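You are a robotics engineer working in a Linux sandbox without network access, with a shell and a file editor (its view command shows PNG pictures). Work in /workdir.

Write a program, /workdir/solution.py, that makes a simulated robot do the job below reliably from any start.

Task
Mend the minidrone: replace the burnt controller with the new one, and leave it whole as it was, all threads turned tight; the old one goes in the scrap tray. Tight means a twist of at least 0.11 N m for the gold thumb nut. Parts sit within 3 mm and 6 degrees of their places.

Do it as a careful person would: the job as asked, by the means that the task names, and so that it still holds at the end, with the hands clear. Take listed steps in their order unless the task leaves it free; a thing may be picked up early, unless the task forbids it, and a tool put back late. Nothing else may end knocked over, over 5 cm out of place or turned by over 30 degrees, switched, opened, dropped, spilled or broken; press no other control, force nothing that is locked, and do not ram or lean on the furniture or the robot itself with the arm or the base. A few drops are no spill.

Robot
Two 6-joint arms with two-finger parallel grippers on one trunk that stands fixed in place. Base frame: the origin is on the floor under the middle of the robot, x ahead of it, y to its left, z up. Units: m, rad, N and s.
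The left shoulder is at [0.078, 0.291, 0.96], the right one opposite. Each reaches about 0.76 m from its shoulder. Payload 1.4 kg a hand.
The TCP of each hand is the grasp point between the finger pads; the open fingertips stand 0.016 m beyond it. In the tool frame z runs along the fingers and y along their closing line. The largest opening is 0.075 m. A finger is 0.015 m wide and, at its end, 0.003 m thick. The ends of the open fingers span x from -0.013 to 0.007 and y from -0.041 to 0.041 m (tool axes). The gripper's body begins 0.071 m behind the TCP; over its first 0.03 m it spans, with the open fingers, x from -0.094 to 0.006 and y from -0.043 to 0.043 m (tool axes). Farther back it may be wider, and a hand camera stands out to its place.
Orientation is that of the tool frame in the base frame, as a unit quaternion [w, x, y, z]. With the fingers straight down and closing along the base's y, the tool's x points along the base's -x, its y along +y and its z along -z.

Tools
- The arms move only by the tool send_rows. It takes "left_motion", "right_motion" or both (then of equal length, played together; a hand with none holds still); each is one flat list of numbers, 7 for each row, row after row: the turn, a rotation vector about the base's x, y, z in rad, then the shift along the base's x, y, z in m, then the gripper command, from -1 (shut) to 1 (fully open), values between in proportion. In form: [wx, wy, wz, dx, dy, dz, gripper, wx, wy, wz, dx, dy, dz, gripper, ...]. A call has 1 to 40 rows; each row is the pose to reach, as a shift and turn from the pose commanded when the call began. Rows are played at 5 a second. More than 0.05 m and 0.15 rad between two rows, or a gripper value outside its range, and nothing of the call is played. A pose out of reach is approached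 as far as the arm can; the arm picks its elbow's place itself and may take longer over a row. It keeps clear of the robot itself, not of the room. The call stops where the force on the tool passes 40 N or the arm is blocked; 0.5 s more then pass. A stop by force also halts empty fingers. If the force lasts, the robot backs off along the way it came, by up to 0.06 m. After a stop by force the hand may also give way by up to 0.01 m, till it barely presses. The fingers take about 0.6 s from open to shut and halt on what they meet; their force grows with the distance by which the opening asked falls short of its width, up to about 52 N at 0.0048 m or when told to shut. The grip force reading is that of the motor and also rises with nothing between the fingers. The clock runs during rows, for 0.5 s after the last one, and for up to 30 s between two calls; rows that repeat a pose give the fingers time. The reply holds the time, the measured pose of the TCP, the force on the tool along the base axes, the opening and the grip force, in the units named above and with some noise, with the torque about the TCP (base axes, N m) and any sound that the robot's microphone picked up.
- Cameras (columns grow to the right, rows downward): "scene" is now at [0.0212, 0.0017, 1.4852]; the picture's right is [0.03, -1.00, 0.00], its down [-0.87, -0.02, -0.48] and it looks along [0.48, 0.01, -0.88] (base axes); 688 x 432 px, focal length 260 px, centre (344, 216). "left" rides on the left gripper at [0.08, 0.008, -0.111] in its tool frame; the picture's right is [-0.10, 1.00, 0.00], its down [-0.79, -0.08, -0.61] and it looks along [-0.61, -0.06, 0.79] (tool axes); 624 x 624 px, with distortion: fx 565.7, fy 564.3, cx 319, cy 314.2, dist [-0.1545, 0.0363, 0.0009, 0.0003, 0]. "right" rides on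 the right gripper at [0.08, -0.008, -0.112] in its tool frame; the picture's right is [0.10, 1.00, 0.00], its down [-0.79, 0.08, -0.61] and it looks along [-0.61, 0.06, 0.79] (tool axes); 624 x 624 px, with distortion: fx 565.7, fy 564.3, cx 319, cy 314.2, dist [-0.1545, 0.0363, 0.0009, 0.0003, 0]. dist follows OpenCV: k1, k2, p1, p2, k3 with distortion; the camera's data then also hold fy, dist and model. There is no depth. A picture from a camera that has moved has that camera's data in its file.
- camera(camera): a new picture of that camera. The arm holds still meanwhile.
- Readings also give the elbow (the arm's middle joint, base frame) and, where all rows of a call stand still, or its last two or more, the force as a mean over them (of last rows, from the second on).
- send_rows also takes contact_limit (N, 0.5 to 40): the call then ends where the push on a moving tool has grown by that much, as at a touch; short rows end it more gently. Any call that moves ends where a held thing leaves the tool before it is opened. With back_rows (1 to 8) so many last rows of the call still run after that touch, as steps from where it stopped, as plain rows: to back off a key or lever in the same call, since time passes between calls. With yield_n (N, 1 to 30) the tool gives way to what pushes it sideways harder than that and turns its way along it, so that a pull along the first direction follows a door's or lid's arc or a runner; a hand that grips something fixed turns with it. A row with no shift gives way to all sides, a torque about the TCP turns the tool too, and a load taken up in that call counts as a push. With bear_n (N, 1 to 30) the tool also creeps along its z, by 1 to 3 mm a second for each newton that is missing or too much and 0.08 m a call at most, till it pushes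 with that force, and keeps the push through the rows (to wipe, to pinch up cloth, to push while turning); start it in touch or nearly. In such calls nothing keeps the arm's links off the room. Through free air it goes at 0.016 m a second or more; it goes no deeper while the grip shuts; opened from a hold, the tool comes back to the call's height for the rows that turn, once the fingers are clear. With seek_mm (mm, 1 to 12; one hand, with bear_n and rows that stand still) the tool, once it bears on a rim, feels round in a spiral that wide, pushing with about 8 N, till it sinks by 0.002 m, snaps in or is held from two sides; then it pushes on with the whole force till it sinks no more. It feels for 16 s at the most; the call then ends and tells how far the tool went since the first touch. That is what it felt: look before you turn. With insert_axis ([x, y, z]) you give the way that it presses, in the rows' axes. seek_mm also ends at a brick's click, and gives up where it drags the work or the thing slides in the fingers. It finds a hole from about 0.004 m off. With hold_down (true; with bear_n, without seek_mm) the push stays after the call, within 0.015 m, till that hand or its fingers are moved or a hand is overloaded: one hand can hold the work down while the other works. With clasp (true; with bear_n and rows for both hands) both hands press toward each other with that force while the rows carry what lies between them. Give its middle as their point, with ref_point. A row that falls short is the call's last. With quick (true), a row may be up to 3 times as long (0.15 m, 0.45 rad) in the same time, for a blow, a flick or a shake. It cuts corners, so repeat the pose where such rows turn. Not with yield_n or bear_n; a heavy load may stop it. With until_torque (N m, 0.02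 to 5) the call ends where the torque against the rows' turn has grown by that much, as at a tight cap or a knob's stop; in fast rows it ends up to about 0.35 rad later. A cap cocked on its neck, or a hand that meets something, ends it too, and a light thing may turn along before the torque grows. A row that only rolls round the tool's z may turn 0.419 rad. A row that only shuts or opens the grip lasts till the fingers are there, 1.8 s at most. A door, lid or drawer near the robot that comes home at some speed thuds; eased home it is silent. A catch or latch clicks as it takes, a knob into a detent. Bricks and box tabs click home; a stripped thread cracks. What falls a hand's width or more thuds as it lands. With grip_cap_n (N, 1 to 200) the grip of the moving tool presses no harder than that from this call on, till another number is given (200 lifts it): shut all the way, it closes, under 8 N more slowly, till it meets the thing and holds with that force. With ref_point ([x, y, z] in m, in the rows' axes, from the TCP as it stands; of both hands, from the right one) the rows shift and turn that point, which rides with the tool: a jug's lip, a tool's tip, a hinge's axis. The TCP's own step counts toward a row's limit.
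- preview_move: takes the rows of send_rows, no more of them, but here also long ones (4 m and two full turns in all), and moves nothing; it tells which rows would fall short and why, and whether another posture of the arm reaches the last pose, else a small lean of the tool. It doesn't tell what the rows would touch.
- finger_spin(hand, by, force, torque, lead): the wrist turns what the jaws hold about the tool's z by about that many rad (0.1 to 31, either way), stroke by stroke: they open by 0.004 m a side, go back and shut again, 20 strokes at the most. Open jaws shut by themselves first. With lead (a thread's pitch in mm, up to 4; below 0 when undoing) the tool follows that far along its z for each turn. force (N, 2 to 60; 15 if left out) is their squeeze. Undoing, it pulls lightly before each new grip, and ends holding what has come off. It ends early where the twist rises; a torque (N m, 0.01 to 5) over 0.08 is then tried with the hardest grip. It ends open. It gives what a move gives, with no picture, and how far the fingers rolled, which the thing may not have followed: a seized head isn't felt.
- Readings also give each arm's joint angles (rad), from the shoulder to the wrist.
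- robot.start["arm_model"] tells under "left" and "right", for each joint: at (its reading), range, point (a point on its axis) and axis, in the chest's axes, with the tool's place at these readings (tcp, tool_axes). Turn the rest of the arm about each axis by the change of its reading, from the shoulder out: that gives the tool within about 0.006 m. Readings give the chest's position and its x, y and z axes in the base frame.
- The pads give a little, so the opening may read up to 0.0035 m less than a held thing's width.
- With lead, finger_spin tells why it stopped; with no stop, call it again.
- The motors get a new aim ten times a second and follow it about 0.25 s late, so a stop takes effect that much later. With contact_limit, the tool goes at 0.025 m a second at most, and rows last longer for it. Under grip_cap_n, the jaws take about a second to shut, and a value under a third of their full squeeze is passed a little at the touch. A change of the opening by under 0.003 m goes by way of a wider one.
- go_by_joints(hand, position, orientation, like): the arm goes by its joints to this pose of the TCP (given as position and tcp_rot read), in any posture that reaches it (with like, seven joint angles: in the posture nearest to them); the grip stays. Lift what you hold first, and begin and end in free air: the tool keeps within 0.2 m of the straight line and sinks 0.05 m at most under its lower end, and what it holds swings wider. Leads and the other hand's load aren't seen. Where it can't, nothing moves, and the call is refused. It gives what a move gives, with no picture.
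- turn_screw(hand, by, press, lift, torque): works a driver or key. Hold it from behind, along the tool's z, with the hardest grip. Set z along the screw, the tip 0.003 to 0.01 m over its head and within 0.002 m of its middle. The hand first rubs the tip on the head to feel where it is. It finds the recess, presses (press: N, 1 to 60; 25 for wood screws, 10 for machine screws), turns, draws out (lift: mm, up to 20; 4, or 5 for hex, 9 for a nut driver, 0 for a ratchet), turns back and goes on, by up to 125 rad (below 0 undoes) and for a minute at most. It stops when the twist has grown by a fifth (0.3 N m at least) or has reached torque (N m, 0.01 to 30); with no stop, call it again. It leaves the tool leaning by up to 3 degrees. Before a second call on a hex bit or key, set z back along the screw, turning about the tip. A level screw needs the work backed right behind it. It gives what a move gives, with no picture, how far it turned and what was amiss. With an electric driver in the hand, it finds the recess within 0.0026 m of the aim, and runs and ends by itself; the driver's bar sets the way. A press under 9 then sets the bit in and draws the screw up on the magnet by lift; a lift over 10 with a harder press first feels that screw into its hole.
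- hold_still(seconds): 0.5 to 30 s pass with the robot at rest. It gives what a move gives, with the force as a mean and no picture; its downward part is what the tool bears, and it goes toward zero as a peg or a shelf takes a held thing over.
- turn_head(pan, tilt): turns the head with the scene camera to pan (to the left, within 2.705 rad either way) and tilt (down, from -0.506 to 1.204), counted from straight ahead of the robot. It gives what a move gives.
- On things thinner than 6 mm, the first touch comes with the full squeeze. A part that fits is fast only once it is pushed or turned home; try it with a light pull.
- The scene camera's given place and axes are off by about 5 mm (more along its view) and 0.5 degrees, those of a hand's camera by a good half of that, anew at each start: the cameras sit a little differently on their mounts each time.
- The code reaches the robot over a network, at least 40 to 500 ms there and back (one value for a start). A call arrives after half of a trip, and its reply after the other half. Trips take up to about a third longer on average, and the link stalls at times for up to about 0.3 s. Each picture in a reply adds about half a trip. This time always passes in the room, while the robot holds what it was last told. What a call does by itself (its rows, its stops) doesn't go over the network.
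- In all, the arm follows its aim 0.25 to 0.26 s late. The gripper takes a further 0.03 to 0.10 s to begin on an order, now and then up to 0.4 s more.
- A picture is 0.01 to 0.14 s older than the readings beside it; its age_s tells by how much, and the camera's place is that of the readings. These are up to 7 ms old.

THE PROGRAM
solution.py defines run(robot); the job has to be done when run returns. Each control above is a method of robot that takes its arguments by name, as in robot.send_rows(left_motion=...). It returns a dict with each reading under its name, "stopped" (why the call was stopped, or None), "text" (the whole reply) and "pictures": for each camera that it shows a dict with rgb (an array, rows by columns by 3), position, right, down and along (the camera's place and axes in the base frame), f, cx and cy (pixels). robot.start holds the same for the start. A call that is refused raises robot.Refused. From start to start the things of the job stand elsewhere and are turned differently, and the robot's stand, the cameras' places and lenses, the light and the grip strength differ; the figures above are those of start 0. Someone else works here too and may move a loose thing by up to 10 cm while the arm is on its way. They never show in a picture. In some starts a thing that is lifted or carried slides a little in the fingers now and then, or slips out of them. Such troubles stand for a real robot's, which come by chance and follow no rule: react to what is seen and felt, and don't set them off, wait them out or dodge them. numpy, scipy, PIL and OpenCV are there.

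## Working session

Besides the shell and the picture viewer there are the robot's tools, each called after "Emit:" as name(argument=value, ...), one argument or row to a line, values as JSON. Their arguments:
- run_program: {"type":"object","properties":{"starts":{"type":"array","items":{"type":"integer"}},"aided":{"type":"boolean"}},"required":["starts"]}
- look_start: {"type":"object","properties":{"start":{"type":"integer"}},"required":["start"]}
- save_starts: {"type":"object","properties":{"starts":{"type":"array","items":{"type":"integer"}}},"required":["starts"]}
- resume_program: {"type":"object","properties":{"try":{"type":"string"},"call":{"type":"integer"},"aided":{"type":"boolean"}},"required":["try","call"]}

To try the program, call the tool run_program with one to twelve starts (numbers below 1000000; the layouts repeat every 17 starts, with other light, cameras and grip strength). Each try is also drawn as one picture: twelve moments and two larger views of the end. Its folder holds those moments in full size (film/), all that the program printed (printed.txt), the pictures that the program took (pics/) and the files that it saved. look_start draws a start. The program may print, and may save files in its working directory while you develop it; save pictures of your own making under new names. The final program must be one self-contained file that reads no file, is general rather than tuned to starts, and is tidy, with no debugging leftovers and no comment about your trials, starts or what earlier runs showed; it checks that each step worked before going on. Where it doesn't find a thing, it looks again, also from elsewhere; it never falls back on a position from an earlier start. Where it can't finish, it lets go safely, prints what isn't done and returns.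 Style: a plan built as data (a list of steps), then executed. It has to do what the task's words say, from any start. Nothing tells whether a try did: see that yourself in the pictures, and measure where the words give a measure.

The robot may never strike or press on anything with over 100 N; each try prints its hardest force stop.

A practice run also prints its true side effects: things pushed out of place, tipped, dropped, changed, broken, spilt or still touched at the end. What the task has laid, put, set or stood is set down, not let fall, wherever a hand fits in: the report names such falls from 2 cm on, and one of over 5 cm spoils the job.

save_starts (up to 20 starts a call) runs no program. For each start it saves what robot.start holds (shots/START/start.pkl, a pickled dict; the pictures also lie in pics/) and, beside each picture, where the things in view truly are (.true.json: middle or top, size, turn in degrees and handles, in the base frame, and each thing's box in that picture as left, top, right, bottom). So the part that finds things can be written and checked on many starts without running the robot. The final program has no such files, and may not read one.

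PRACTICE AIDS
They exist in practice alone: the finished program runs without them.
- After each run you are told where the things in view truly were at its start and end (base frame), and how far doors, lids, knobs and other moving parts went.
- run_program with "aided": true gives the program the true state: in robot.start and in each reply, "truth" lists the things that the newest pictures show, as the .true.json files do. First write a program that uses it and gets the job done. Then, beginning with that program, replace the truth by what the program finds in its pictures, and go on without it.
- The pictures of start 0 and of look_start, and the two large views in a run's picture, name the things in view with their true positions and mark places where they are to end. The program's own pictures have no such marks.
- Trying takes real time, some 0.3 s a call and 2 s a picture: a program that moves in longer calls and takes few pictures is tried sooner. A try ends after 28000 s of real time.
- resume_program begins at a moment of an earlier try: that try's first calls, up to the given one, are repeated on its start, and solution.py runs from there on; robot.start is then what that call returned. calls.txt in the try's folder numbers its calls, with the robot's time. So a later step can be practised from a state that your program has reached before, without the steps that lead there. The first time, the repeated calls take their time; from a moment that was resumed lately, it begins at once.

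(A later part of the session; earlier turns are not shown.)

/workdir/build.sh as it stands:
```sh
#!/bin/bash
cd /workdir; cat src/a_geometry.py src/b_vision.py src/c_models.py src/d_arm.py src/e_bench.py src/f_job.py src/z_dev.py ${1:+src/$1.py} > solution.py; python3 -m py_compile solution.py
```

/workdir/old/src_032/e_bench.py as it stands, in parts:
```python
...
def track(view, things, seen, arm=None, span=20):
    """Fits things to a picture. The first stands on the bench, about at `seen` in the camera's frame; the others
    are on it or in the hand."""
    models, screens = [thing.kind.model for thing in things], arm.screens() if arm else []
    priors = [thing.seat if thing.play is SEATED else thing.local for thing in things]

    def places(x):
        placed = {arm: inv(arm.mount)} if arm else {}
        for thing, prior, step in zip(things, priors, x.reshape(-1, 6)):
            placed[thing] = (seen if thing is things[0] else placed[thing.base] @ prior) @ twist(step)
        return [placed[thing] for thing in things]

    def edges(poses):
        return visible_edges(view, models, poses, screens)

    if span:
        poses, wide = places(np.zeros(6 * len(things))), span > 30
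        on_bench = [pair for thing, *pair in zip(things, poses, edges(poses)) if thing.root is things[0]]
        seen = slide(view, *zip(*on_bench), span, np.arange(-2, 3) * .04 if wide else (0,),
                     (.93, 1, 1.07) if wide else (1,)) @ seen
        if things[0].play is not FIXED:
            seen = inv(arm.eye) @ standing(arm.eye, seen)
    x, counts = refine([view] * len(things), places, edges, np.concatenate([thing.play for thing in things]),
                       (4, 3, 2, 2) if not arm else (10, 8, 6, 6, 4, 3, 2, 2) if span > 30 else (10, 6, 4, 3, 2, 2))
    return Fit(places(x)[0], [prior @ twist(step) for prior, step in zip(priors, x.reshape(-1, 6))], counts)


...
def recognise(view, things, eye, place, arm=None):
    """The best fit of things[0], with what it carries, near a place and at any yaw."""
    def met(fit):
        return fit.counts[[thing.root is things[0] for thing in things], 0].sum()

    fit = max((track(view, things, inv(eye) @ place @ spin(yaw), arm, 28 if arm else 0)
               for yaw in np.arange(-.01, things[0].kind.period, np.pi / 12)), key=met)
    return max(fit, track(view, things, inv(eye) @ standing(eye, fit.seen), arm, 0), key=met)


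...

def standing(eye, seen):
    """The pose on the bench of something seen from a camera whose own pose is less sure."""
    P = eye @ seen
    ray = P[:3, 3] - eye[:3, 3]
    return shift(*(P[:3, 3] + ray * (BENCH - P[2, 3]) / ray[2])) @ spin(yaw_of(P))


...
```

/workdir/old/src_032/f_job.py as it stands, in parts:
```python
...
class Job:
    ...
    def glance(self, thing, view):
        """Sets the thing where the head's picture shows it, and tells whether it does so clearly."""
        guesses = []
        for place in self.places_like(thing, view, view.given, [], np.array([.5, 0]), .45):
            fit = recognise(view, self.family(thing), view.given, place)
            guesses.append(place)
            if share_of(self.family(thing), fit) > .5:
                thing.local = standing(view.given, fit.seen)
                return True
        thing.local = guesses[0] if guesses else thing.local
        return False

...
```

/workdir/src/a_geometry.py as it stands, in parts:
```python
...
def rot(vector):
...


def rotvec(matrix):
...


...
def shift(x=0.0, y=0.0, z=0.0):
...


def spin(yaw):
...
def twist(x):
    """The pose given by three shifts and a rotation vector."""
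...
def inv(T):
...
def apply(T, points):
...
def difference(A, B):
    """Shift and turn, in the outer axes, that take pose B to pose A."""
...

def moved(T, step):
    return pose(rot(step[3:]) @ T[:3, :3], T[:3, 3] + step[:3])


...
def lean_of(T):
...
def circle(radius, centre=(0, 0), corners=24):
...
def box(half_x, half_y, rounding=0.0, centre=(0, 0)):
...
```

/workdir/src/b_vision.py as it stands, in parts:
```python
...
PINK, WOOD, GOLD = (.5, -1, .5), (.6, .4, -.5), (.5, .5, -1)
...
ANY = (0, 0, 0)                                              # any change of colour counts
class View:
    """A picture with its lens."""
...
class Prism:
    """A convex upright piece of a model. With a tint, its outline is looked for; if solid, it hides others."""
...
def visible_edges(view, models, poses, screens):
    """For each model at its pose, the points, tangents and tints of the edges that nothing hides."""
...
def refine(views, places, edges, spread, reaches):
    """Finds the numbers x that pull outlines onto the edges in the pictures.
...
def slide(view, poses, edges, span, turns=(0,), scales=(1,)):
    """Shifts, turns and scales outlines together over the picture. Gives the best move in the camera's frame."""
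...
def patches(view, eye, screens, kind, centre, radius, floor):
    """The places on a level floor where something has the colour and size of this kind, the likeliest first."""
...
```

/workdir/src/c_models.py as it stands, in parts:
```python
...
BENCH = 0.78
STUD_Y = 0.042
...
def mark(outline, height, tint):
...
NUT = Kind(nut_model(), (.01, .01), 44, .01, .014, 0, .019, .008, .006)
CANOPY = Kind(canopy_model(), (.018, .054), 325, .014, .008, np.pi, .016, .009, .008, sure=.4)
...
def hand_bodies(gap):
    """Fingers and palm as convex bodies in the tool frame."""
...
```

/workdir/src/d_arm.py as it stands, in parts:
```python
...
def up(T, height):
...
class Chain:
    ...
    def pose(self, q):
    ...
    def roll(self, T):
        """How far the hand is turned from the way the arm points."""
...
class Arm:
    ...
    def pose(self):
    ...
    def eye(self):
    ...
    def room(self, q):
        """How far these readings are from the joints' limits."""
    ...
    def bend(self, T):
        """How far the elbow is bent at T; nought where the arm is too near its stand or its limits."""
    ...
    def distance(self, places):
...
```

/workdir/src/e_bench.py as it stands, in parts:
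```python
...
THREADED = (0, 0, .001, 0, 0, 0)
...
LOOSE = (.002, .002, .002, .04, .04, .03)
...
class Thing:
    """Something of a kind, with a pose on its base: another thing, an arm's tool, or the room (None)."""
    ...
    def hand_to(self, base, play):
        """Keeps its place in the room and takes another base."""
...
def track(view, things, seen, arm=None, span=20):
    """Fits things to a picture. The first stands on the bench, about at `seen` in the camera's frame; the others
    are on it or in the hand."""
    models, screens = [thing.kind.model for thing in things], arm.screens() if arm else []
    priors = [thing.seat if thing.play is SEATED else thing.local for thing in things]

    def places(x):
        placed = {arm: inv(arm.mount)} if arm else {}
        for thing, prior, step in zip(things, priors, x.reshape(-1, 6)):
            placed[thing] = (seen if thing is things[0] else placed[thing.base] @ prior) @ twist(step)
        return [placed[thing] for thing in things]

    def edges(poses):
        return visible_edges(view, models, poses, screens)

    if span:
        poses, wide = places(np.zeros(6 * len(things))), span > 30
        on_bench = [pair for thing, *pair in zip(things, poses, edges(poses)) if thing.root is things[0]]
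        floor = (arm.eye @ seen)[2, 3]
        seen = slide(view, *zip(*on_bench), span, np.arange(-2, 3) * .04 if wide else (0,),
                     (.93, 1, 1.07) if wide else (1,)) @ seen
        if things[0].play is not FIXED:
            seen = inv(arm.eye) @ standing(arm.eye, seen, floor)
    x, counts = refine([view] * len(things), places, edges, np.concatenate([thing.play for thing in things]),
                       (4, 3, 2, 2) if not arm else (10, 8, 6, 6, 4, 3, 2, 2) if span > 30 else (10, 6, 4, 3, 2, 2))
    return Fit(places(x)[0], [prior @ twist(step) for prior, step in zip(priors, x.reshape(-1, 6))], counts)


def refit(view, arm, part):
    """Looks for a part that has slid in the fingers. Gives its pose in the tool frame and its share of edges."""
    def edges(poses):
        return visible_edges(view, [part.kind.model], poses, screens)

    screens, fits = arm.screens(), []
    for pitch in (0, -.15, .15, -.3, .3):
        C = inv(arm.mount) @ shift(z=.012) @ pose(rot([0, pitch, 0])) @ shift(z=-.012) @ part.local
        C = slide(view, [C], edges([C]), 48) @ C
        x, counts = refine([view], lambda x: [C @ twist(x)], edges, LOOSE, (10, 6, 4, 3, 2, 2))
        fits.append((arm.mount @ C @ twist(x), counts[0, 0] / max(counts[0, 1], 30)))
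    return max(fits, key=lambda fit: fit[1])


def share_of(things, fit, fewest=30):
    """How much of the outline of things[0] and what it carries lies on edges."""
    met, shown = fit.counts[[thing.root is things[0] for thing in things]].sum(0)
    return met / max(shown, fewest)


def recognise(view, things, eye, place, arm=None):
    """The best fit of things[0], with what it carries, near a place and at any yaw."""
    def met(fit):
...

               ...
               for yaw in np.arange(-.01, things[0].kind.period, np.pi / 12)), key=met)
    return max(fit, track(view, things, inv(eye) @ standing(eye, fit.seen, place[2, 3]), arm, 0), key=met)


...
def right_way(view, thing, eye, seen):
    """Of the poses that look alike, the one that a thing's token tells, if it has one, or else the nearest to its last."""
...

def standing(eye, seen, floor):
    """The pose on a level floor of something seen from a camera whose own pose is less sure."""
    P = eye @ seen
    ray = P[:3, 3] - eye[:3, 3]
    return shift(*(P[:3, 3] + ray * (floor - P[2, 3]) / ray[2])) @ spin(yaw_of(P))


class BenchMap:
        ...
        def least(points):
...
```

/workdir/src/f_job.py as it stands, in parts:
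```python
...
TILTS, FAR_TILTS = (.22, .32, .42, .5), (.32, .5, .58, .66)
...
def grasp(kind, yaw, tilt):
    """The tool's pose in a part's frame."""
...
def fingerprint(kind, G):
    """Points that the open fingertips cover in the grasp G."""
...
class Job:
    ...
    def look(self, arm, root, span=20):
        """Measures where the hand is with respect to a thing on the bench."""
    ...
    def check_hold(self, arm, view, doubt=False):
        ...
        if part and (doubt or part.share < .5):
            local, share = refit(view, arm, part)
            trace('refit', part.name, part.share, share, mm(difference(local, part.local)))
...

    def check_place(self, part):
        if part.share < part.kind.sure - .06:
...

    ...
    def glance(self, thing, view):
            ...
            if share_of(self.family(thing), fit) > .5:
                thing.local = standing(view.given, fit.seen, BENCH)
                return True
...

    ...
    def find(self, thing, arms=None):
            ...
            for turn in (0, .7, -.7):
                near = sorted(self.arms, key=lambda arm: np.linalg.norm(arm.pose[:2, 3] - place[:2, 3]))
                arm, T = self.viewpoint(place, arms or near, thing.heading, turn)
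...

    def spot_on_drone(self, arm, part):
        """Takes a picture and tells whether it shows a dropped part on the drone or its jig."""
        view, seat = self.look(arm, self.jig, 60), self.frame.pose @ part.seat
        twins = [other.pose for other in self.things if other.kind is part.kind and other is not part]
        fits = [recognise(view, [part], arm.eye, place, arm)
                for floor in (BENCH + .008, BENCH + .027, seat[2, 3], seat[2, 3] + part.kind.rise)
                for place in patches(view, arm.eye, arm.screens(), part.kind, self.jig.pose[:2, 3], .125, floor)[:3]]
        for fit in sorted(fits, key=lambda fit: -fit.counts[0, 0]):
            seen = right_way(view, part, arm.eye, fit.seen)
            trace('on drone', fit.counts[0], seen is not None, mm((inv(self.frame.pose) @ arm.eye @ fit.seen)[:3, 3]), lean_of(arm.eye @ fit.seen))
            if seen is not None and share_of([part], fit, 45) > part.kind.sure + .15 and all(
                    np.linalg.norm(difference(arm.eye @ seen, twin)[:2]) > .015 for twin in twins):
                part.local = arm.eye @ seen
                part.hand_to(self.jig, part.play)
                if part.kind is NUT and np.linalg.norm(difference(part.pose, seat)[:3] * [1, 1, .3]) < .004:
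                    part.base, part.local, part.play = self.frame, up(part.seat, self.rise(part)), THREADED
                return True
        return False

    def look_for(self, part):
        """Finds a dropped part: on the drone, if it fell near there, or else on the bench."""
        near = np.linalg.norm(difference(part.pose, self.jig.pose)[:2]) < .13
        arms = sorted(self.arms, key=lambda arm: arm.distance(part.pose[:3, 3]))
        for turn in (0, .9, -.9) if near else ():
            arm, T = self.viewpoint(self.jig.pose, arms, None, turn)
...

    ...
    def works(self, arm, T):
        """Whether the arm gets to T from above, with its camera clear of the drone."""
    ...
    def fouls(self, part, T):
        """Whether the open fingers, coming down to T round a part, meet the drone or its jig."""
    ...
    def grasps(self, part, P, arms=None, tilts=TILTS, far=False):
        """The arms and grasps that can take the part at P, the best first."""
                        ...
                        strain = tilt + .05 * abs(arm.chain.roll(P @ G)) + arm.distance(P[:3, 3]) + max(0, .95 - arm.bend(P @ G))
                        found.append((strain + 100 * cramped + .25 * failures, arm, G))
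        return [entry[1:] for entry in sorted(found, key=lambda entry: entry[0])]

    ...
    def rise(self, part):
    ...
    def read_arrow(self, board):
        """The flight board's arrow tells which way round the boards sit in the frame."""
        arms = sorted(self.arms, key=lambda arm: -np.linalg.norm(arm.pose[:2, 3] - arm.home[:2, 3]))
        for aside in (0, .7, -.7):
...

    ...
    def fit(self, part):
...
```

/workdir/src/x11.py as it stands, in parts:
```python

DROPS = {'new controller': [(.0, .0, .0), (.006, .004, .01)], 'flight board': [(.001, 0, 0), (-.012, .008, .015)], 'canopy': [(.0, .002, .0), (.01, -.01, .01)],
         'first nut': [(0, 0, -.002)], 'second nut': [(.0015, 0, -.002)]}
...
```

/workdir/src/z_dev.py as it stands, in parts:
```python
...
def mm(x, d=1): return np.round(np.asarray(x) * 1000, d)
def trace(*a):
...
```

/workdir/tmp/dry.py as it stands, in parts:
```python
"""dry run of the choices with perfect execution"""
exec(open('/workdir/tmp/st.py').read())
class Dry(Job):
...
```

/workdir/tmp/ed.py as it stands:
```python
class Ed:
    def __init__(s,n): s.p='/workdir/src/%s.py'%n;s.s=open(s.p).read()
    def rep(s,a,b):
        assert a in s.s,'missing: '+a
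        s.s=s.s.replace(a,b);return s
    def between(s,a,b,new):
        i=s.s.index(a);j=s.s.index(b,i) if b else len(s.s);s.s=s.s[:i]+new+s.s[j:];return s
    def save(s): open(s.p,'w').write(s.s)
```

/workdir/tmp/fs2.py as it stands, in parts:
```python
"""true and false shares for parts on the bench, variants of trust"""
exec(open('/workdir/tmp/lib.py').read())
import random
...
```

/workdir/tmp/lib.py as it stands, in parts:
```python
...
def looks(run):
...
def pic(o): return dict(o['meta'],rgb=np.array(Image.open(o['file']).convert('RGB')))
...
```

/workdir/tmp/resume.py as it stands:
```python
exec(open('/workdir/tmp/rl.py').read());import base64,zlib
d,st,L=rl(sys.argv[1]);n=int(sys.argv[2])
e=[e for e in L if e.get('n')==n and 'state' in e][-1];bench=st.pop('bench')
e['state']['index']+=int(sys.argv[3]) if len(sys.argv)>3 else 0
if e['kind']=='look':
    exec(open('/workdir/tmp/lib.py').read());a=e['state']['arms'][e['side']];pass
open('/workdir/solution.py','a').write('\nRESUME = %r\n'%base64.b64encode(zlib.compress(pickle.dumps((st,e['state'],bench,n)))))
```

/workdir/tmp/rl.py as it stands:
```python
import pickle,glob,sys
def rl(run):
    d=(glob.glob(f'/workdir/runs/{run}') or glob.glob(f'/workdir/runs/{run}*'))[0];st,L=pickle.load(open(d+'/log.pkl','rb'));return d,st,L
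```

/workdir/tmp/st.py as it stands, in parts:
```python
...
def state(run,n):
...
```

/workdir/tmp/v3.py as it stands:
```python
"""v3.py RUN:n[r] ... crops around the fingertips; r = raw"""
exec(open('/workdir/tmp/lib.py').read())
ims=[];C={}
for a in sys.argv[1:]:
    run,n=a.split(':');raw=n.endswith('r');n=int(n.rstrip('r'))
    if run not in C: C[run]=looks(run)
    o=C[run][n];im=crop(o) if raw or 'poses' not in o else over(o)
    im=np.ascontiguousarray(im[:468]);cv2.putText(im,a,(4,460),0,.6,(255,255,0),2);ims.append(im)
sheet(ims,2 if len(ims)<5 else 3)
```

```bash
cd /workdir && python3 - <<'E'
import sys; sys.path.insert(0,'tmp')
from ed import Ed
e=Ed('e_bench')
e.rep("        floor = (arm.eye @ seen)[2, 3]\n","").rep("standing(arm.eye, seen, floor)","standing(arm.eye, seen)").rep("standing(eye, fit.seen, place[2, 3])","standing(eye, fit.seen)")
e.rep('''def standing(eye, seen, floor):
    """The pose on a level floor of''','''def standing(eye, seen):
    """The pose on the bench of''').rep("ray * (floor - P[2, 3])","ray * (BENCH - P[2, 3])")
e.between("def refit(view","def share_of",'''def match(view, arm, kind, guesses, span, play):
    """Fits a part alone from several poses in the room. Gives the poses found with their shares of edges, the best first."""
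    def edges(poses):
        return visible_edges(view, [kind.model], poses, screens)

    screens, fits = arm.screens(), []
    for C in (inv(arm.eye) @ P for P in guesses):
        C = slide(view, [C], edges([C]), span) @ C
        x, counts = refine([view], lambda x: [C @ twist(x)], edges, play, (10, 6, 4, 3, 2, 2))
        fits.append((arm.eye @ C @ twist(x), counts[0, 0] / max(counts[0, 1], 40)))
    return sorted(fits, key=lambda fit: -fit[1])


''').save()
e=Ed('f_job')
e.rep("standing(view.given, fit.seen, BENCH)","standing(view.given, fit.seen)")
e.between("            local, share = refit(view","    def check_place",'''            pivot = arm.pose @ shift(z=.012)
            guesses = [pivot @ pose(rot([0, pitch, 0])) @ inv(pivot) @ part.pose for pitch in (0, -.15, .15, -.3, .3)]
            P, share = match(view, arm, part.kind, guesses, 48, LOOSE)[0]
            trace('refit', part.name, part.share, share, mm(difference(P, part.pose)))
            if share > part.share + (.05 if doubt else .2):
                part.local = inv(arm.pose) @ P

''')
e.between("    def spot_on_drone","    def look_for",'''    def spot_on_drone(self, arm, part):
        """Takes a picture and tells whether it shows a dropped part on the drone or its jig."""
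        view, kind, seat = self.look(arm, self.jig, 60), part.kind, self.frame.pose @ part.seat
        twins = [other.pose for other in self.things if other.kind is kind and other is not part]
        leans = [np.eye(4)] + [pose(rot(spin(way)[:3, 0] * .4)) for way in np.arange(0 if kind is NUT else 8) * np.pi / 4]
        guesses = [place @ lean @ spin(yaw) for floor in (BENCH + .015, BENCH + .05)
                   for place in patches(view, arm.eye, arm.screens(), kind, self.jig.pose[:2, 3], .125, floor)[:3]
                   for lean in leans for yaw in np.arange(-.01, kind.period, np.pi / 12)]
        for P, share in match(view, arm, kind, guesses, 28, part.play)[:4]:
            seen = right_way(view, part, arm.eye, inv(arm.eye) @ P)
            trace('on drone', share, seen is not None, mm((inv(self.frame.pose) @ P)[:3, 3]), lean_of(P))
            if seen is not None and share > kind.sure + .15 and all(apart(P, twin) > .015 for twin in twins):
                part.local = arm.eye @ seen
                part.hand_to(self.jig, part.play)
                if kind is NUT and apart(P, seat) < .004:
                    part.base, part.local, part.play = self.frame, up(part.seat, self.rise(part)), THREADED
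                return True
        return False

''')
e.rep("near = np.linalg.norm(difference(part.pose, self.jig.pose)[:2]) < .13\n        arms","arms").rep("if near else ():","if apart(part.pose, self.jig.pose) < .13 else ():")
e.rep("key=lambda arm: np.linalg.norm(arm.pose[:2, 3] - place[:2, 3]))","key=lambda arm: apart(arm.pose, place))")
e.rep("key=lambda arm: -np.linalg.norm(arm.pose[:2, 3] - arm.home[:2, 3]))","key=lambda arm: -apart(arm.pose, arm.home))")
e.rep("                        found.append((strain + 100 * cramped + .25 * failures, arm, G))","                        found.append((strain + 100 * cramped + .25 * failures, arm, G))")
e.save()
e=Ed('a_geometry')
e.rep('''def moved(T, step):''','''def apart(A, B):
    """How far apart two poses are as seen from above."""
    return np.linalg.norm(A[:2, 3] - B[:2, 3])


def moved(T, step):''').save()
E
./build.sh; cat tmp/st.py; sed -n 1,40p tmp/lib.py
```

```text
"""load a logged state: job=state(RUN,n)"""
import sys,pickle,glob,subprocess,time
subprocess.run(['/workdir/build.sh'])
exec(open('/workdir/solution.py').read());exec(open('/workdir/tmp/rl.py').read())
class Fake:
    class Refused(Exception): pass
    def __init__(s,st): s.start=st
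def state(run,n):
    global SPY
    d,st,L=rl(run);e=[e for e in L if e.get('n')==n and 'state' in e][-1];bench=st.pop('bench')
    for p in st['pictures'].values(): p['rgb']=np.zeros((8,8,3))
    SPY=Spy(Fake(st));job=Job(SPY);restore(job,e['state'],bench);return job
def chart(job,marks,fn='/workdir/tmp/a.png'):
    b=job.bench;im=np.dstack([b.bare*110]*3).astype(np.uint8)
    for t in job.things:
        if t.berth is not None: im[b.covered(t.kind,t.berth,0)]=(60,60,160)
        if t.base is None: im[b.covered(t.kind,t.pose,0)]=(200,60,60)
    for col,Ps in marks:
        for P in Ps:
            i,j=np.round((P[:2,3]-b.origin[:2,3])@b.origin[:2,:2]/b.CELL).astype(int)+len(im)//2;im[i,j]=np.maximum(im[i,j],col)
    if b.origin[0,0]>0: im=im[::-1,::-1]
    im=cv2.resize(im,None,fx=4,fy=4,interpolation=cv2.INTER_NEAREST)
    if fn: cv2.imwrite(fn,im[...,::-1])
    return im
import pickle,json,glob,sys
for f in ('a_geometry','b_vision','c_models','d_arm','e_bench'): exec(open(f'/workdir/src/{f}.py').read())
np.set_printoptions(precision=3,suppress=True,linewidth=200)
exec(open('/workdir/tmp/rl.py').read())
def shot(s):
    st=pickle.load(open(f'/workdir/shots/{s}/start.pkl','rb'));T={}
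    for f in glob.glob(f'/workdir/shots/{s}/pics/*.true.json'):
        for t in json.load(open(f))['things']: T[t['name']]=t
    return st,T
def overlay(view,models,poses,screens,scale=1,text=''):
    im=cv2.resize(view.rgb.astype(np.uint8),None,fx=scale,fy=scale,interpolation=cv2.INTER_CUBIC)
    for C,(p,t,c) in zip(poses,visible_edges(view,models,poses,screens)):
        if not len(p): continue
        uv,n=view.normals(C,p,t);off,tr=view.edges(uv,n,c,3)
        for a,o,w in zip(uv,off,tr):
            cv2.circle(im,tuple(np.round((a+.5)*scale-.5).astype(int)),1,(0,255,255) if abs(o)<1 and w>.3 else (255,0,0) if w>.3 else (0,0,255),-1)
    cv2.putText(im,text,(4,14),0,.5,(255,255,0));return im
def sheet(ims,cols=3,fn='/workdir/tmp/a.png'):
    ims=list(ims)
    while len(ims)%cols: ims.append(0*ims[0])
    cv2.imwrite(fn,np.vstack([np.hstack(ims[i:i+cols]) for i in range(0,len(ims),cols)])[...,::-1])
from PIL import Image
def looks(run):
    d,st,L=rl(run);out={};files={c:sorted(glob.glob(d+f'/pics/*_{c}.png'),key=lambda f:int(f.split('/')[-1].split('_')[0]))[1:] for c in('left','right','scene')};cnt={c:0 for c in files}
    for e in L:
        if e['kind']=='call':
            for c,p in e['o']['pictures'].items():
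                out[e['n']]=dict(n=e['n'],file=files[c][cnt[c]] if cnt[c]<len(files[c]) else None,meta=p,truth=e['o'].get('truth'));cnt[c]+=1
        elif e['kind']=='look': out[e['n']].update(e)
    return out
def pic(o): return dict(o['meta'],rgb=np.array(Image.open(o['file']).convert('RGB')))
def crop(o,box=(0,0,624,624),scale=1,gain=1):
    l,t,r,b=box;im=pic(o)['rgb'][t:b,l:r];im=np.clip(im*float(gain),0,255).astype(np.uint8);im=cv2.resize(im,None,fx=scale,fy=scale,interpolation=cv2.INTER_CUBIC)
    cv2.putText(im,'%s %s'%(o.get('n'),o.get('tag')),(4,14),0,.5,(255,255,0));return im
def MODELS(): return {'jig':JIG.model,'frame':FRAME.model,'scrap tray':TRAY.model,'new controller':CONTROLLER.model,'burnt controller':CONTROLLER.model,'flight board':BOARD.model,'canopy':CANOPY.model,'first nut':NUT.model,'second nut':NUT.model}
def over(o,scale=1):
    if 'poses' not in o: return crop(o)
    M=MODELS();v=View(pic(o));C=inv(o['eye']);names=[n for n in o['poses'] if n in M]
    held={t['name']:t['local'] for t in o['state']['things'] if t['base']==o['side']}
    return overlay(v,[M[n] for n in names],[inv(o['mount'])@held[n] if n in held else C@o['poses'][n] for n in names],[p@o['mount'] for p in hand_bodies(o['gap'])],scale,'%s %s'%(o['n'],o['tag']))
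```

```bash
cd /workdir && cat > tmp/od.py <<'E'
"""offline spot_on_drone: od.py RUN name n..."""
exec(open('/workdir/tmp/st.py').read())
from PIL import Image
src=open('/workdir/tmp/lib.py').read();exec(src[src.index('def looks'):src.index('def crop')])
O=looks(sys.argv[1])
for n in map(int,sys.argv[3:]):
    job=state(sys.argv[1],n);job.step=('x',);job.index=0;arm=[a for a in job.arms if a.side==O[n]['side']][0]
    job.look=lambda *a:View(pic(O[n]));TEXT.clear();t=time.time()
    part=job.named[sys.argv[2]]
    print(n,job.spot_on_drone(arm,part),round(time.time()-t,1));print('\n'.join(x for x in TEXT if 'on drone' in x))
    if part.base is job.jig: print([(a.side,np.round(rotvec(G[:3,:3]),2),round((part.pose@G)[2,1],2)) for a,G in (job.grasps(part,part.pose) or job.grasps(part, part.pose, None, FAR_TILTS, True))][:4])
E
python3 tmp/od.py 034_start34 "flight board" 365 392 394 396; python3 tmp/od.py 033_start38 "first nut" 540 542 544
```

```text
365 True 6.5
  0.0 n=0 on drone 0.891 True [ 2.9 -2.5 48.5] 0.011
[('left', array([ 2.11,  2.11, -0.23]), np.float64(-0.01)), ('left', array([ 2.05,  2.05, -0.33]), np.float64(-0.01)), ('left', array([ 1.99,  1.99, -0.42]), np.float64(-0.01)), ('left', array([ 1.94,  1.94, -0.5 ]), np.float64(-0.01))]
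392 True 2.5
  0.0 n=0 on drone 0.734 True [-13.4   8.6  45.8] 0.495
[('right', array([-2.11,  2.11,  0.23]), np.float64(0.01)), ('right', array([-2.05,  2.05,  0.33]), np.float64(0.01)), ('right', array([-1.99,  1.99,  0.42]), np.float64(0.01)), ('right', array([-1.94,  1.94,  0.5 ]), np.float64(0.01))]
394 True 2.5
  0.0 n=0 on drone 0.839 True [-14.1   7.3  46.7] 0.487
[('right', array([-2.11,  2.11,  0.23]), np.float64(0.02)), ('right', array([-2.05,  2.05,  0.33]), np.float64(0.02)), ('right', array([-1.99,  1.99,  0.42]), np.float64(0.02)), ('right', array([-1.94,  1.94,  0.5 ]), np.float64(0.02))]
396 True 6.6
  0.0 n=0 on drone 0.699 True [-12.6   9.5  46.3] 0.494
[('right', array([-2.11,  2.11,  0.23]), np.float64(0.0)), ('right', array([-2.05,  2.05,  0.33]), np.float64(0.0)), ('right', array([-1.99,  1.99,  0.42]), np.float64(0.0)), ('right', array([-1.94,  1.94,  0.5 ]), np.float64(0.0))]
540 False 0.2
  0.0 n=0 on drone 0.371 True [-29.4 -56.4  14.4] 0.005
  0.0 n=0 on drone 0.331 True [-52.3 -32.3  50.3] 0.008
  0.0 n=0 on drone 0.266 True [47.7 32.5 13.2] 0.009
  0.0 n=0 on drone 0.201 True [-7.5 64.3 49.8] 0.011
542 False 0.2
  0.0 n=0 on drone 0.421 True [-29.7 -62.5  16. ] 0.006
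  0.0 n=0 on drone 0.332 True [-52.2 -69.2  48.9] 0.025
  0.0 n=0 on drone 0.268 True [-42.5  25.3  56.1] 0.036
  0.0 n=0 on drone 0.217 True [15.5 10.2 45.5] 0.021
544 False 0.2
  0.0 n=0 on drone 0.983 True [-105.8   27.     1.9] 0.005
  0.0 n=0 on drone 0.4 True [-25.  -49.9  10.1] 0.017
  0.0 n=0 on drone 0.317 True [-89.5  58.8  49. ] 0.01
  0.0 n=0 on drone 0.184 True [-29.6 -13.5  51.2] 0.009
```

```bash
cd /workdir && python3 - <<'E'
import sys; sys.path.insert(0,'tmp')
from ed import Ed
e=Ed('f_job')
e.between("                    G = grasp(part.kind, yaw, tilt)\n                    cramped","        return [entry[1:] for entry in sorted(found",'''                    G = grasp(part.kind, yaw, tilt)
                    T = P @ G
                    if self.works(arm, T) and not (astray and self.fouls(part, T)):
                        cramped = max(0, .01 - least(apply(P, fingerprint(part.kind, G)))) if P[2, 3] < BENCH + .005 else 0
                        failures = sum(side == arm.side and np.allclose(G, H) for side, H in part.failed_grasps)
                        strain = tilt + .05 * abs(arm.chain.roll(T)) + arm.distance(P[:3, 3]) + max(0, .95 - arm.bend(T))
                        found.append((strain + 2 * abs(T[2, 1]) + 100 * cramped + .25 * failures, arm, G))
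''').save()
E
sed -i "s/'new controller': \[(.0, .0, .0), (.006, .004, .01)\], 'flight board': \[(.001, 0, 0), (-.012, .008, .015)\], //" src/x11.py
./build.sh x11 && python3 - <<'E'
exec(open('/workdir/tmp/rl.py').read())
d,st,L=rl('034_start34');print([(e['n'],e['kind']) for e in L if 'state' in e and 385<e['n']<393])
E
python3 tmp/resume.py 034_start34 388 0; tail -3 runs/034_start34/calls.txt
```

```text
[(386, 'look'), (388, 'step'), (392, 'look')]
662 1306.2 s send_rows
663 1306.4 s camera
664 1311.2 s send_rows
```

Emit:
resume_program(
  try="034_start34",
  call=388,
  aided=true,
)

```text
start 34: the program ran to its end; ended at 1816 s after 427 calls; force stops 0; side effects: none; picture: runs/035_start34/film.png
truly, at the start (base frame, m): new controller middle [0.442, -0.155, 0.784], turned -41.0 degrees; purple flight board middle [0.484, 0.06, 0.82], turned -90.0 degrees; canopy plate middle [0.484, 0.06, 0.842], turned -90.0 degrees; gold thumb nut middle [0.484, 0.102, 0.844], turned -90.0 degrees; gold thumb nut middle [0.484, 0.018, 0.844], turned -90.0 degrees; burnt controller middle [0.484, 0.064, 0.811], turned -90.0 degrees; scrap tray top [0.471, 0.232, 0.784], turned 90.0 degrees; minidrone frame middle [0.484, 0.06, 0.815], turned -90.0 degrees; scrap tray middle [0.471, 0.232, 0.794], turned -90.0 degrees
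truly, at the end (base frame, m): new controller middle [0.485, 0.063, 0.811], turned -90.0 degrees; purple flight board middle [0.484, 0.059, 0.82], turned -90.0 degrees; canopy plate middle [0.533, 0.052, 0.803], turned -111.0 degrees; gold thumb nut middle [0.375, 0.101, 0.789], turned -1.0 degrees; gold thumb nut middle [0.378, 0.035, 0.789], turned -21.0 degrees; burnt controller middle [0.466, 0.234, 0.788], turned 0.0 degrees; scrap tray top [0.471, 0.232, 0.784], turned 90.0 degrees; scrap tray middle [0.471, 0.232, 0.794], turned -90.0 degrees; capacitor middle [0.671, -0.351, 0.79], turned -170.0 degrees; minidrone frame middle [0.485, 0.06, 0.815], turned -90.0 degrees
truly, parts that move: beeper switch turns from -16 (shut) to 16 (open) degrees: -16 at the start, -16 to -16 on the way, -16 at the end; transmitter model wheel turns from 0 (shut) to 360 (open) degrees: -0 at the start, -0 to -0 on the way, -0 at the end; roll stick turns from 0 (shut) to 22 (open) degrees: -0 at the start, -0 to -0 on the way, -0 at the end
Trouble: the flight board has slipped out.
Trouble: test drop.
Trouble: test drop.
Trouble: the canopy is not to be seen.
Trouble: the canopy is not to be seen.
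Trouble: the canopy is not to be seen.
Trouble: the canopy is not to be seen.
Trouble: the canopy is not to be seen.
Trouble: the canopy is not to be seen.
1816.1 n=815 UNDONE [('fit', 'canopy')]
```

```bash
cd /workdir && awk '/on drone/{c++; if(c>2) next} !/on drone/{c=0} {print}' runs/035_start34/trace.txt | grep -v -E " look |servo|lowered|press|way round|twist|wind" | cut -c1-170 | head -75
```

```text
  0.0 n=388 ===== fit flight board
752.4 n=390 TROUBLE the flight board has slipped out check_hold:985 < look:969 < offer:1552 < fit:1562 < take_step:1618
752.4 n=390    truth [('purple', [-12.0, 6.0, 49.0], -91.0, 28)]
759.2 n=394 on drone 0.741 True [-13.1   8.4  45.4] 0.496
759.2 n=394 route flight board right [ 1. -0. 35.] 0.0 1.54
787.8 n=407 straddle [-1.8  0.1 -0.  -9.8 -2.3 -0.3]
789.3 n=408 gap 0.039
821.6 n=428 offered [-1.4  2.5 13.3]
838.7 n=440 offered [ 0.3 -0.   6.6]
844.0 n=443 refit flight board 0.877 0.871 [-0.  -0.   0.  -0.3  0.3  0.1]
851.8 n=449 offered [ 1.3  3.2 15.3]
856.6 n=452 refit flight board 0.873 0.872 [ 0.  -0.   0.  -0.2  0.3  0.1]
885.0 n=470 offered [-0.1 -0.6  0.2]
889.0 n=473 seated [-0.1 -0.6  0.  -4.1  1.2  0.6] 0.917
889.0 n=473 ===== fit canopy
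893.2 n=475 find canopy False 0.48
893.2 n=475 route canopy left [ 0. -0. 52.] -0.0 -1.57
911.7 n=484 straddle [ 0.8 -1.1  0.2 -9.5 -2.2  0.1]
913.1 n=485 gap 0.015
943.7 n=502    truth [('canopy', [0.0, -1.0, 62.0], -90.0, 0)]
950.4 n=506 on drone 0.719 True [ 0.5 -0.6 51.2] 0.014
950.4 n=506 route canopy left [ 0. -1. 52.] -0.0 -1.58
974.9 n=514 straddle [ 0.8  0.3 -2.7  0.9 -2.8  4.9]
976.5 n=515 gap 0.016
992.6 n=525    truth [('canopy', [49.0, -8.0, 23.0], -111.0, 169)]
998.7 n=529 on drone 0.409 True [40.5 55.  54. ] 0.396
998.7 n=529 on drone 0.392 True [ -8.4 -18.1  46.4] 0.427
1014.3 n=531 on drone 0.403 True [75.6 67.2 15.9] 0.386
1014.3 n=531 on drone 0.4 True [-19.9  44.8  51.1] 0.434
1030.6 n=533 on drone 0.411 True [ -2.5 -12.9  41.6] 0.451
1030.6 n=533 on drone 0.399 True [ -2.5 -12.9  41.6] 0.451
1044.1 n=535 find canopy False 0.22
1044.1 n=535 find canopy [ 45.2 -81.6] 0.24
1047.6 n=537 find canopy False 0.19
1050.3 n=539 find canopy False 0.25
1054.1 n=541 find canopy False 0.26
1057.0 n=543 find canopy False 0.33
1066.2 n=546 find canopy False 0.39
1077.4 n=551 find canopy False 0.0
1077.4 n=551 find canopy [-112.   -95.9] 0.27
1080.3 n=553 find canopy False 0.32
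1083.8 n=555 find canopy False 0.33
1087.9 n=557 find canopy False 0.45
1091.2 n=559 find canopy False 0.2
1091.2 n=559 find canopy [ 20.  -55.8] 0.27
1091.2 n=559 find canopy [13.2 42.3] 0.33
1091.2 n=559 find canopy [39.5 10. ] 0.24
1095.2 n=561 find canopy False 0.3
1098.2 n=563 find canopy False 0.0
1098.2 n=563 find canopy [70.7 65.4] 0.33
1098.2 n=563 find canopy [69.8  2.9] 0.32
1101.8 n=565 find canopy False 0.49
1105.3 n=567 find canopy False 0.0
1105.3 n=567 find canopy [11.4 66.2] 0.28
1105.3 n=567 find canopy [  20.1 -118.6] 0.37
1105.3 n=567 find canopy [129.5   2.2] 0.18
1109.0 n=569 find canopy False 0.54
1118.0 n=572 find canopy False 0.34
1120.9 n=574 find canopy False 0.25
1120.9 n=574 TROUBLE the canopy is not to be seen find:1080 < look_for:1111 < take_step:1617
1120.9 n=574    truth [('canopy', [49.0, -8.0, 23.0], -111.0, 169)]
1130.2 n=577 on drone 0.387 True [47.  63.5 47.5] 0.405
1130.2 n=577 on drone 0.375 True [-23.9 -31.2  50.9] 0.416
1144.7 n=579 on drone 0.402 True [82.7 64.1 16.9] 0.415
1144.7 n=579 on drone 0.396 True [35.4 55.1 51.2] 0.406
1160.4 n=581 on drone 0.396 True [ -2.5 -12.5  42.3] 0.449
1160.4 n=581 on drone 0.389 True [ -2.5 -12.3  42.4] 0.45
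1173.5 n=583 find canopy False 0.18
1173.5 n=583 find canopy [ 44.8 -82. ] 0.24
1176.8 n=585 find canopy False 0.25
1179.7 n=587 find canopy False 0.22
1183.4 n=589 find canopy False 0.28
1186.3 n=591 find canopy False 0.3
1195.7 n=594 find canopy False 0.38
1206.8 n=599 find canopy False 0.0
```

```bash
cd /workdir && for r in runs/03[12]_* runs/029_*; do echo -n "$(basename $r): "; grep -E "find canopy|look canopy" $r/trace.txt | sed -E 's/.*find canopy [^ ]+( [^ ]+\])? ([0-9.]+).*/f\2/; s/.*can:([0-9]+)\/([0-9]+).*/\1\/\2/' | tr '\n' ' '; echo; done; python3 tmp/v3.py 035_start34:475 035_start34:475r
```

```text
031_start18: f0.43 f4.2 f0.47 550.7 n=257 find canopy [0.  1.4] 0.47 3.14 f0.44 f0. f0.47 557.1 n=261 find canopy [-79.2  -6.4] 0.46 -0.01 f0.42 f0.42 f0.46 563.7 n=265 find canopy [-0.  0.] 0.46 3.14 f0.32 567.3 n=267 find canopy [  3.7 -75.9] 0.32 3.14 f0.45 f1.4 f0.47 f0.48 f0.38 578.0 n=273 find canopy [82.1  3.1] 0.38 -0.01 f0.44 f1.4 f0.46 f0.47 f0.39 f1.4 f0.44 f0.45 f0.43 f0. f0.39 f0. f0.44 f0.44 f0.42 f0. f0.37 f3.7 f0.43 617.7 n=296 find canopy [-0.   2.8] 0.45 -0.01 f0.46 f0.3 f0.45 624.4 n=300 find canopy [-79.2  -6.4] 0.46 -0.01 f0.43 f0.44 f0.45 f0.4 f0.33 634.4 n=306 find canopy [  3.7 -75.9] 0.33 -0.01 f0.44 f1.4 f0.44 f0.44 f0.4 645.0 n=312 find canopy [81.2  2.8] 0.41 -0.01 f0.44 f3.1 f0.44 f0.44 f0.46 f1.4 f0.45 f0.46 f0.45 f0.46 f0.42 f0. f0.44 f1.4 f0.46 677.9 n=331 find canopy [-0.3  0.9] 0.46 -0.01 f0.42 f3.7 f0.44 f0.44 f0.45 f0.46 f0.44 691.6 n=339 find canopy [-79.2  -6.4] 0.46 3.13 f0.45 f0.45 f0.46 f0.46 f0.34 701.7 n=345 find canopy [  4.2 -76.2] 0.34 -0.01 f0.45 f0. f0.45 f0.47 f0.39 712.1 n=351 find canopy [82.6  3.4] 0.39 3.14 f0.45 f1.4 f0.46 718.8 n=355 find canopy [-0.  0.] 0.48 0.0 f0.45 f1.7 f0.45 f0.45 f0.45 f0.46 f0.41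 f0.9 f0.44 f0.43 f0.48 744.9 n=370 find canopy [-0.  0.] 0.48 3.14 f0.42 f3.7 f0.43 f0.44 f0.47 f0.47 f0.46 758.2 n=378 find canopy [-79.2  -6.4] 0.47 -0.01 f0.45 f0.45 f0.46 f0.4 f0.32 768.3 n=384 find canopy [  3.7 -75.9] 0.32 -0.01 f0.45 f1.4 f0.45 f0.46 f0.39 778.9 n=390 find canopy [81.8  2.8] 0.39 3.14 f0.43 f2.4 f0.46 f0.48 f0.42 f1.4 f0.44 f0.45 f0.49 f0.3 f0.4 f0. f0.45 f0.9 f0.46 811.8 n=409 find canopy [-0.   0.6] 0.46 3.14 f0.4 f3.7 f0.45 f0.45 f0.45 f0.45 f0.47 825.6 n=417 find canopy [-79.8  -7. ] 0.46 -0.01 f0.44 f0.44 f0.47 f0.47 f0.33 835.9 n=423 find canopy [  4.2 -76.2] 0.33 -0.01 f0.43 f0.3 f0.46 842.1 n=427 find canopy [-0.  -0.6] 0.46 0.0 f0.39 846.3 n=429 find canopy [81.2  2.8] 0.38 3.14 f0.43 f1.9 f0.46 f0.47 f0.41 f1.4 f0.44 f0.43 f0.42 f0.3 f0.39 f0.9 f0.44 876.3 n=446 find canopy [2.  0.8] 0.44 -0.01 f0.45 f0.46 
031_start20: 74/122 f0.6 85/143 75/124 65/123 59/116 
031_start21: 
031_start26: 90/133 f0.7 99/142 93/132 90/129 73/113 
031_start27: 91/123 f0.6 86/143 95/123 103/133 93/122 86/117 
031_start28: 89/130 f0.75 107/143 95/128 82/127 74/114 
031_start30: 102/129 f0.79 111/142 100/120 101/123 99/131 75/115 
031_start31: 81/130 f0.65 88/137 76/124 76/133 84/130 73/119 
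031_start32: 95/131 f0.67 95/143 93/129 96/135 86/119 
031_start33: 93/126 f0.7 100/143 92/128 98/130 89/130 84/118 
032_start18: 72/134 f0.55 78/142 80/135 69/131 69/116 
032_start21: 107/127 f0.8 114/143 92/111 112/132 112/131 107/121 
032_start34: 113/133 f0.8 113/142 115/142 116/140 109/127 111/126 112/130 98/113 
032_start38: 109/132 f0.78 111/143 108/126 117/133 115/129 100/115 
029_start0: 83/127 
029_start12: 107/129 f0.87 124/143 116/131 111/131 91/117 
029_start2: 90/132 f0.59 83/142 80/128 82/129 87/131 59/114 
029_start4: 81/132 f0.65 93/143 86/124 86/133 74/117 
029_start5: 87/122 f0.74 100/135 101/130 f0.19 f53.2 92/132 f0.7 92/131 f0.71 92/131 f0.73 95/131 
029_start6: f0.66 94/143 83/132 85/130 79/117 
029_start7: 96/131 f0.73 104/143 96/131 91/131 78/114 
029_start8: 94/130 f0.67 91/136 83/110 93/137 87/131 59/109 
```

View /workdir/tmp/a.png

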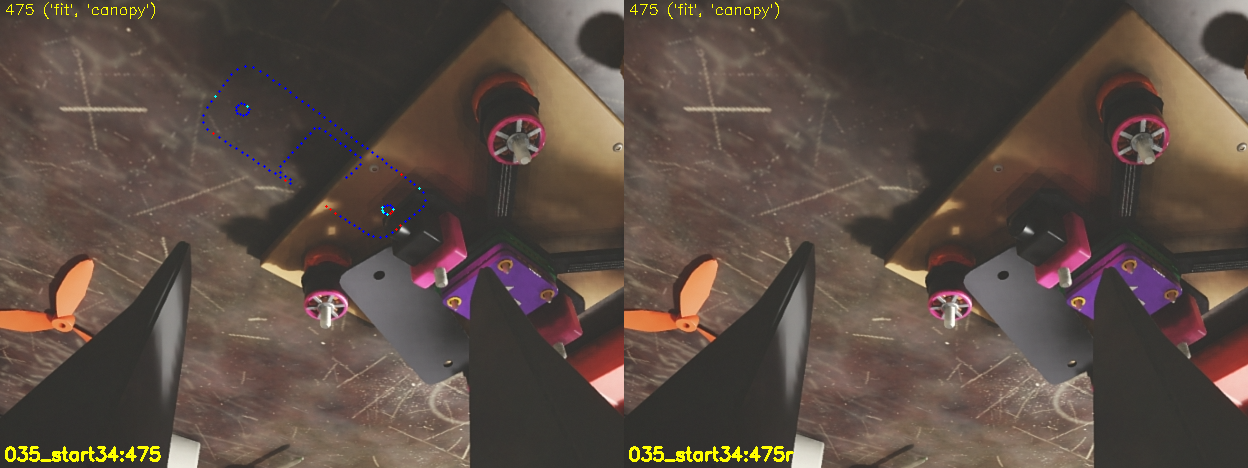

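```bash
cd /workdir && ls runs/035_start34/pics | head -8; ls runs/035_start34/pics | grep -c png; ls runs/035_start34/pics | sort -n | tail -3; python3 - <<'E'
exec(open('/workdir/tmp/rl.py').read())
d,st,L=rl('035_start34');print(sum(len(e['o']['pictures']) for e in L if e['kind']=='call'),[(e['n'],list(e['o']['pictures'])) for e in L if e['kind']=='call' and e['o']['pictures']][:6])
E
```

```text
440_left.json
440_left.png
444_left.json
444_left.png
447_right.json
447_right.png
449_right.json
449_right.png
181
874_right.png
876_right.json
876_right.png
181 [(390, ['left']), (394, ['left']), (397, ['right']), (399, ['right']), (407, ['right']), (410, ['right'])]
```

```bash
cd /workdir && ls runs/034_start34/pics | sort -n | head -4; python3 - <<'E'
s=open('tmp/lib.py').read()
s=s.replace("[1:] for c in('left','right','scene')};cnt={c:0 for c in files}"," for c in('left','right','scene')};cnt={c:max(0,len(files[c])-sum(c in e['o']['pictures'] for e in L if e['kind']=='call')) for c in files}")
open('tmp/lib.py','w').write(s)
E
python3 tmp/v3.py 035_start34:475 035_start34:475r 032_start18:387 032_start18:387r 2>&1 | tail -1; grep -n "find canopy" runs/032_start18/trace.txt
```

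```text
258_left.json
258_left.png
261_right.json
261_right.png
KeyError: 387
310:756.5 n=382 find canopy False 0.55 0.01
```

```bash
cd /workdir && python3 tmp/v3.py 035_start34:475 035_start34:475r 032_start18:382 032_start18:382r && echo ok
```

```text
ok
```

View /workdir/tmp/a.png

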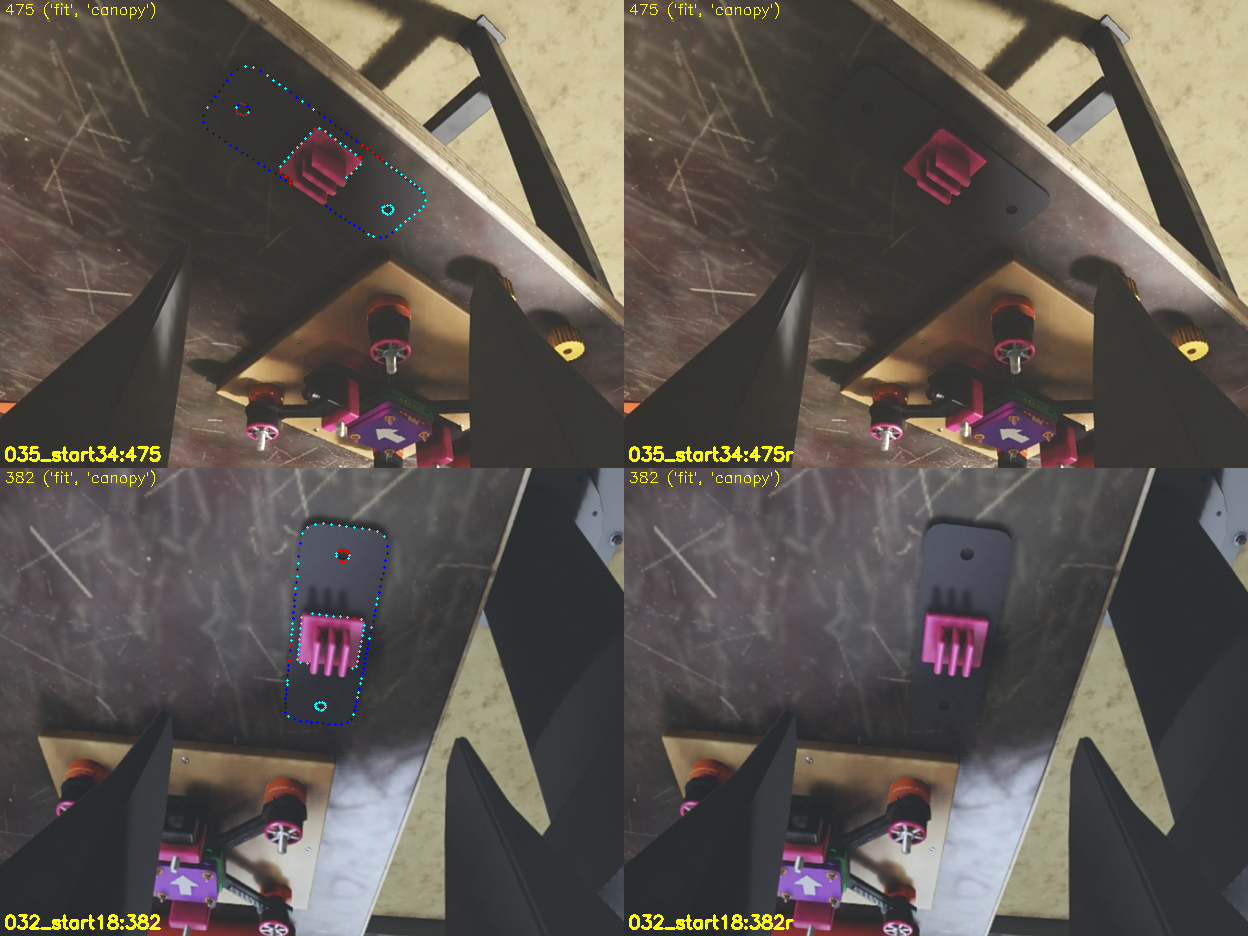

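```bash
cd /workdir && cat > tmp/cs.py <<'E'
exec(open('/workdir/tmp/lib.py').read())
import os
def cm(sp,pp,fins):
    return [Prism(box(.018, .054, .007), 0, .002, ANY, spacing=pp), Prism(box(.0141, .0131), .003, .0051, PINK, spacing=sp), Prism(box(.008, .008), .004, .020),
            *(mark(circle(.0028, (0, y), 12), .0021, ANY) for y in (-STUD_Y, STUD_Y))]
V=[(.003,.003,0),(.0018,.0035,0),(.0015,.004,0)]
R={v:([],[],[]) for v in V};rng=np.random.default_rng(0)
class A: pass
for run in sorted(os.listdir('/workdir/runs')):
    if run[:3] not in('031','032','035') : continue
    try: O=looks(run)
    except Exception: continue
    k=0
    for n,o in O.items():
        if 'poses' in o and list(o['poses'])[0]=='canopy' and k<3:
            k+=1;view=View(pic(o));a=A();a.eye=o['eye'];a.mount=o['mount'];scr=[p@o['mount'] for p in hand_bodies(o['gap'])];a.screens=lambda:scr
            P=o['poses']['canopy'];F=[shift(*rng.uniform(-.08,.08,2))@P@spin(rng.uniform(-.5,.5)) for _ in range(12)];F=[f for f in F if apart(f,P)>.045][:3]
            for v in V:
                t=Thing('c',CANOPY._replace(model=cm(*v)))
                f=track(view,[t],inv(a.eye)@P,a,20);R[v][0].append(share_of([t],f));R[v][2].append(np.abs(difference(a.eye@f.seen,P))[[0,1,5]])
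                for f in F:
                    g=track(view,[t],inv(a.eye)@f,a,60)
                    if apart(a.eye@g.seen,P)>.01: R[v][1].append(share_of([t],g))
for v in V: print(v,len(R[v][0]),'true',np.round(np.sort(R[v][0])[:6],2),'false',np.round(np.sort(R[v][1])[-6:],2),np.round(np.percentile(R[v][2],90,axis=0)*1e3,1))
E
python3 tmp/cs.py
```

```text
(0.003, 0.003, 0) 39 true [0.48 0.54 0.55 0.6  0.68 0.7 ] false [0.36 0.38 0.39 0.4  0.41 0.45] [0.1 0.1 0.2]
(0.0018, 0.0035, 0) 39 true [0.51 0.58 0.62 0.63 0.69 0.7 ] false [0.29 0.3  0.31 0.31 0.36 0.39] [0.2 0.3 0.5]
(0.0015, 0.004, 0) 39 true [0.56 0.58 0.63 0.65 0.67 0.69] false [0.25 0.25 0.28 0.28 0.31 0.37] [0.2 0.3 0.6]
```

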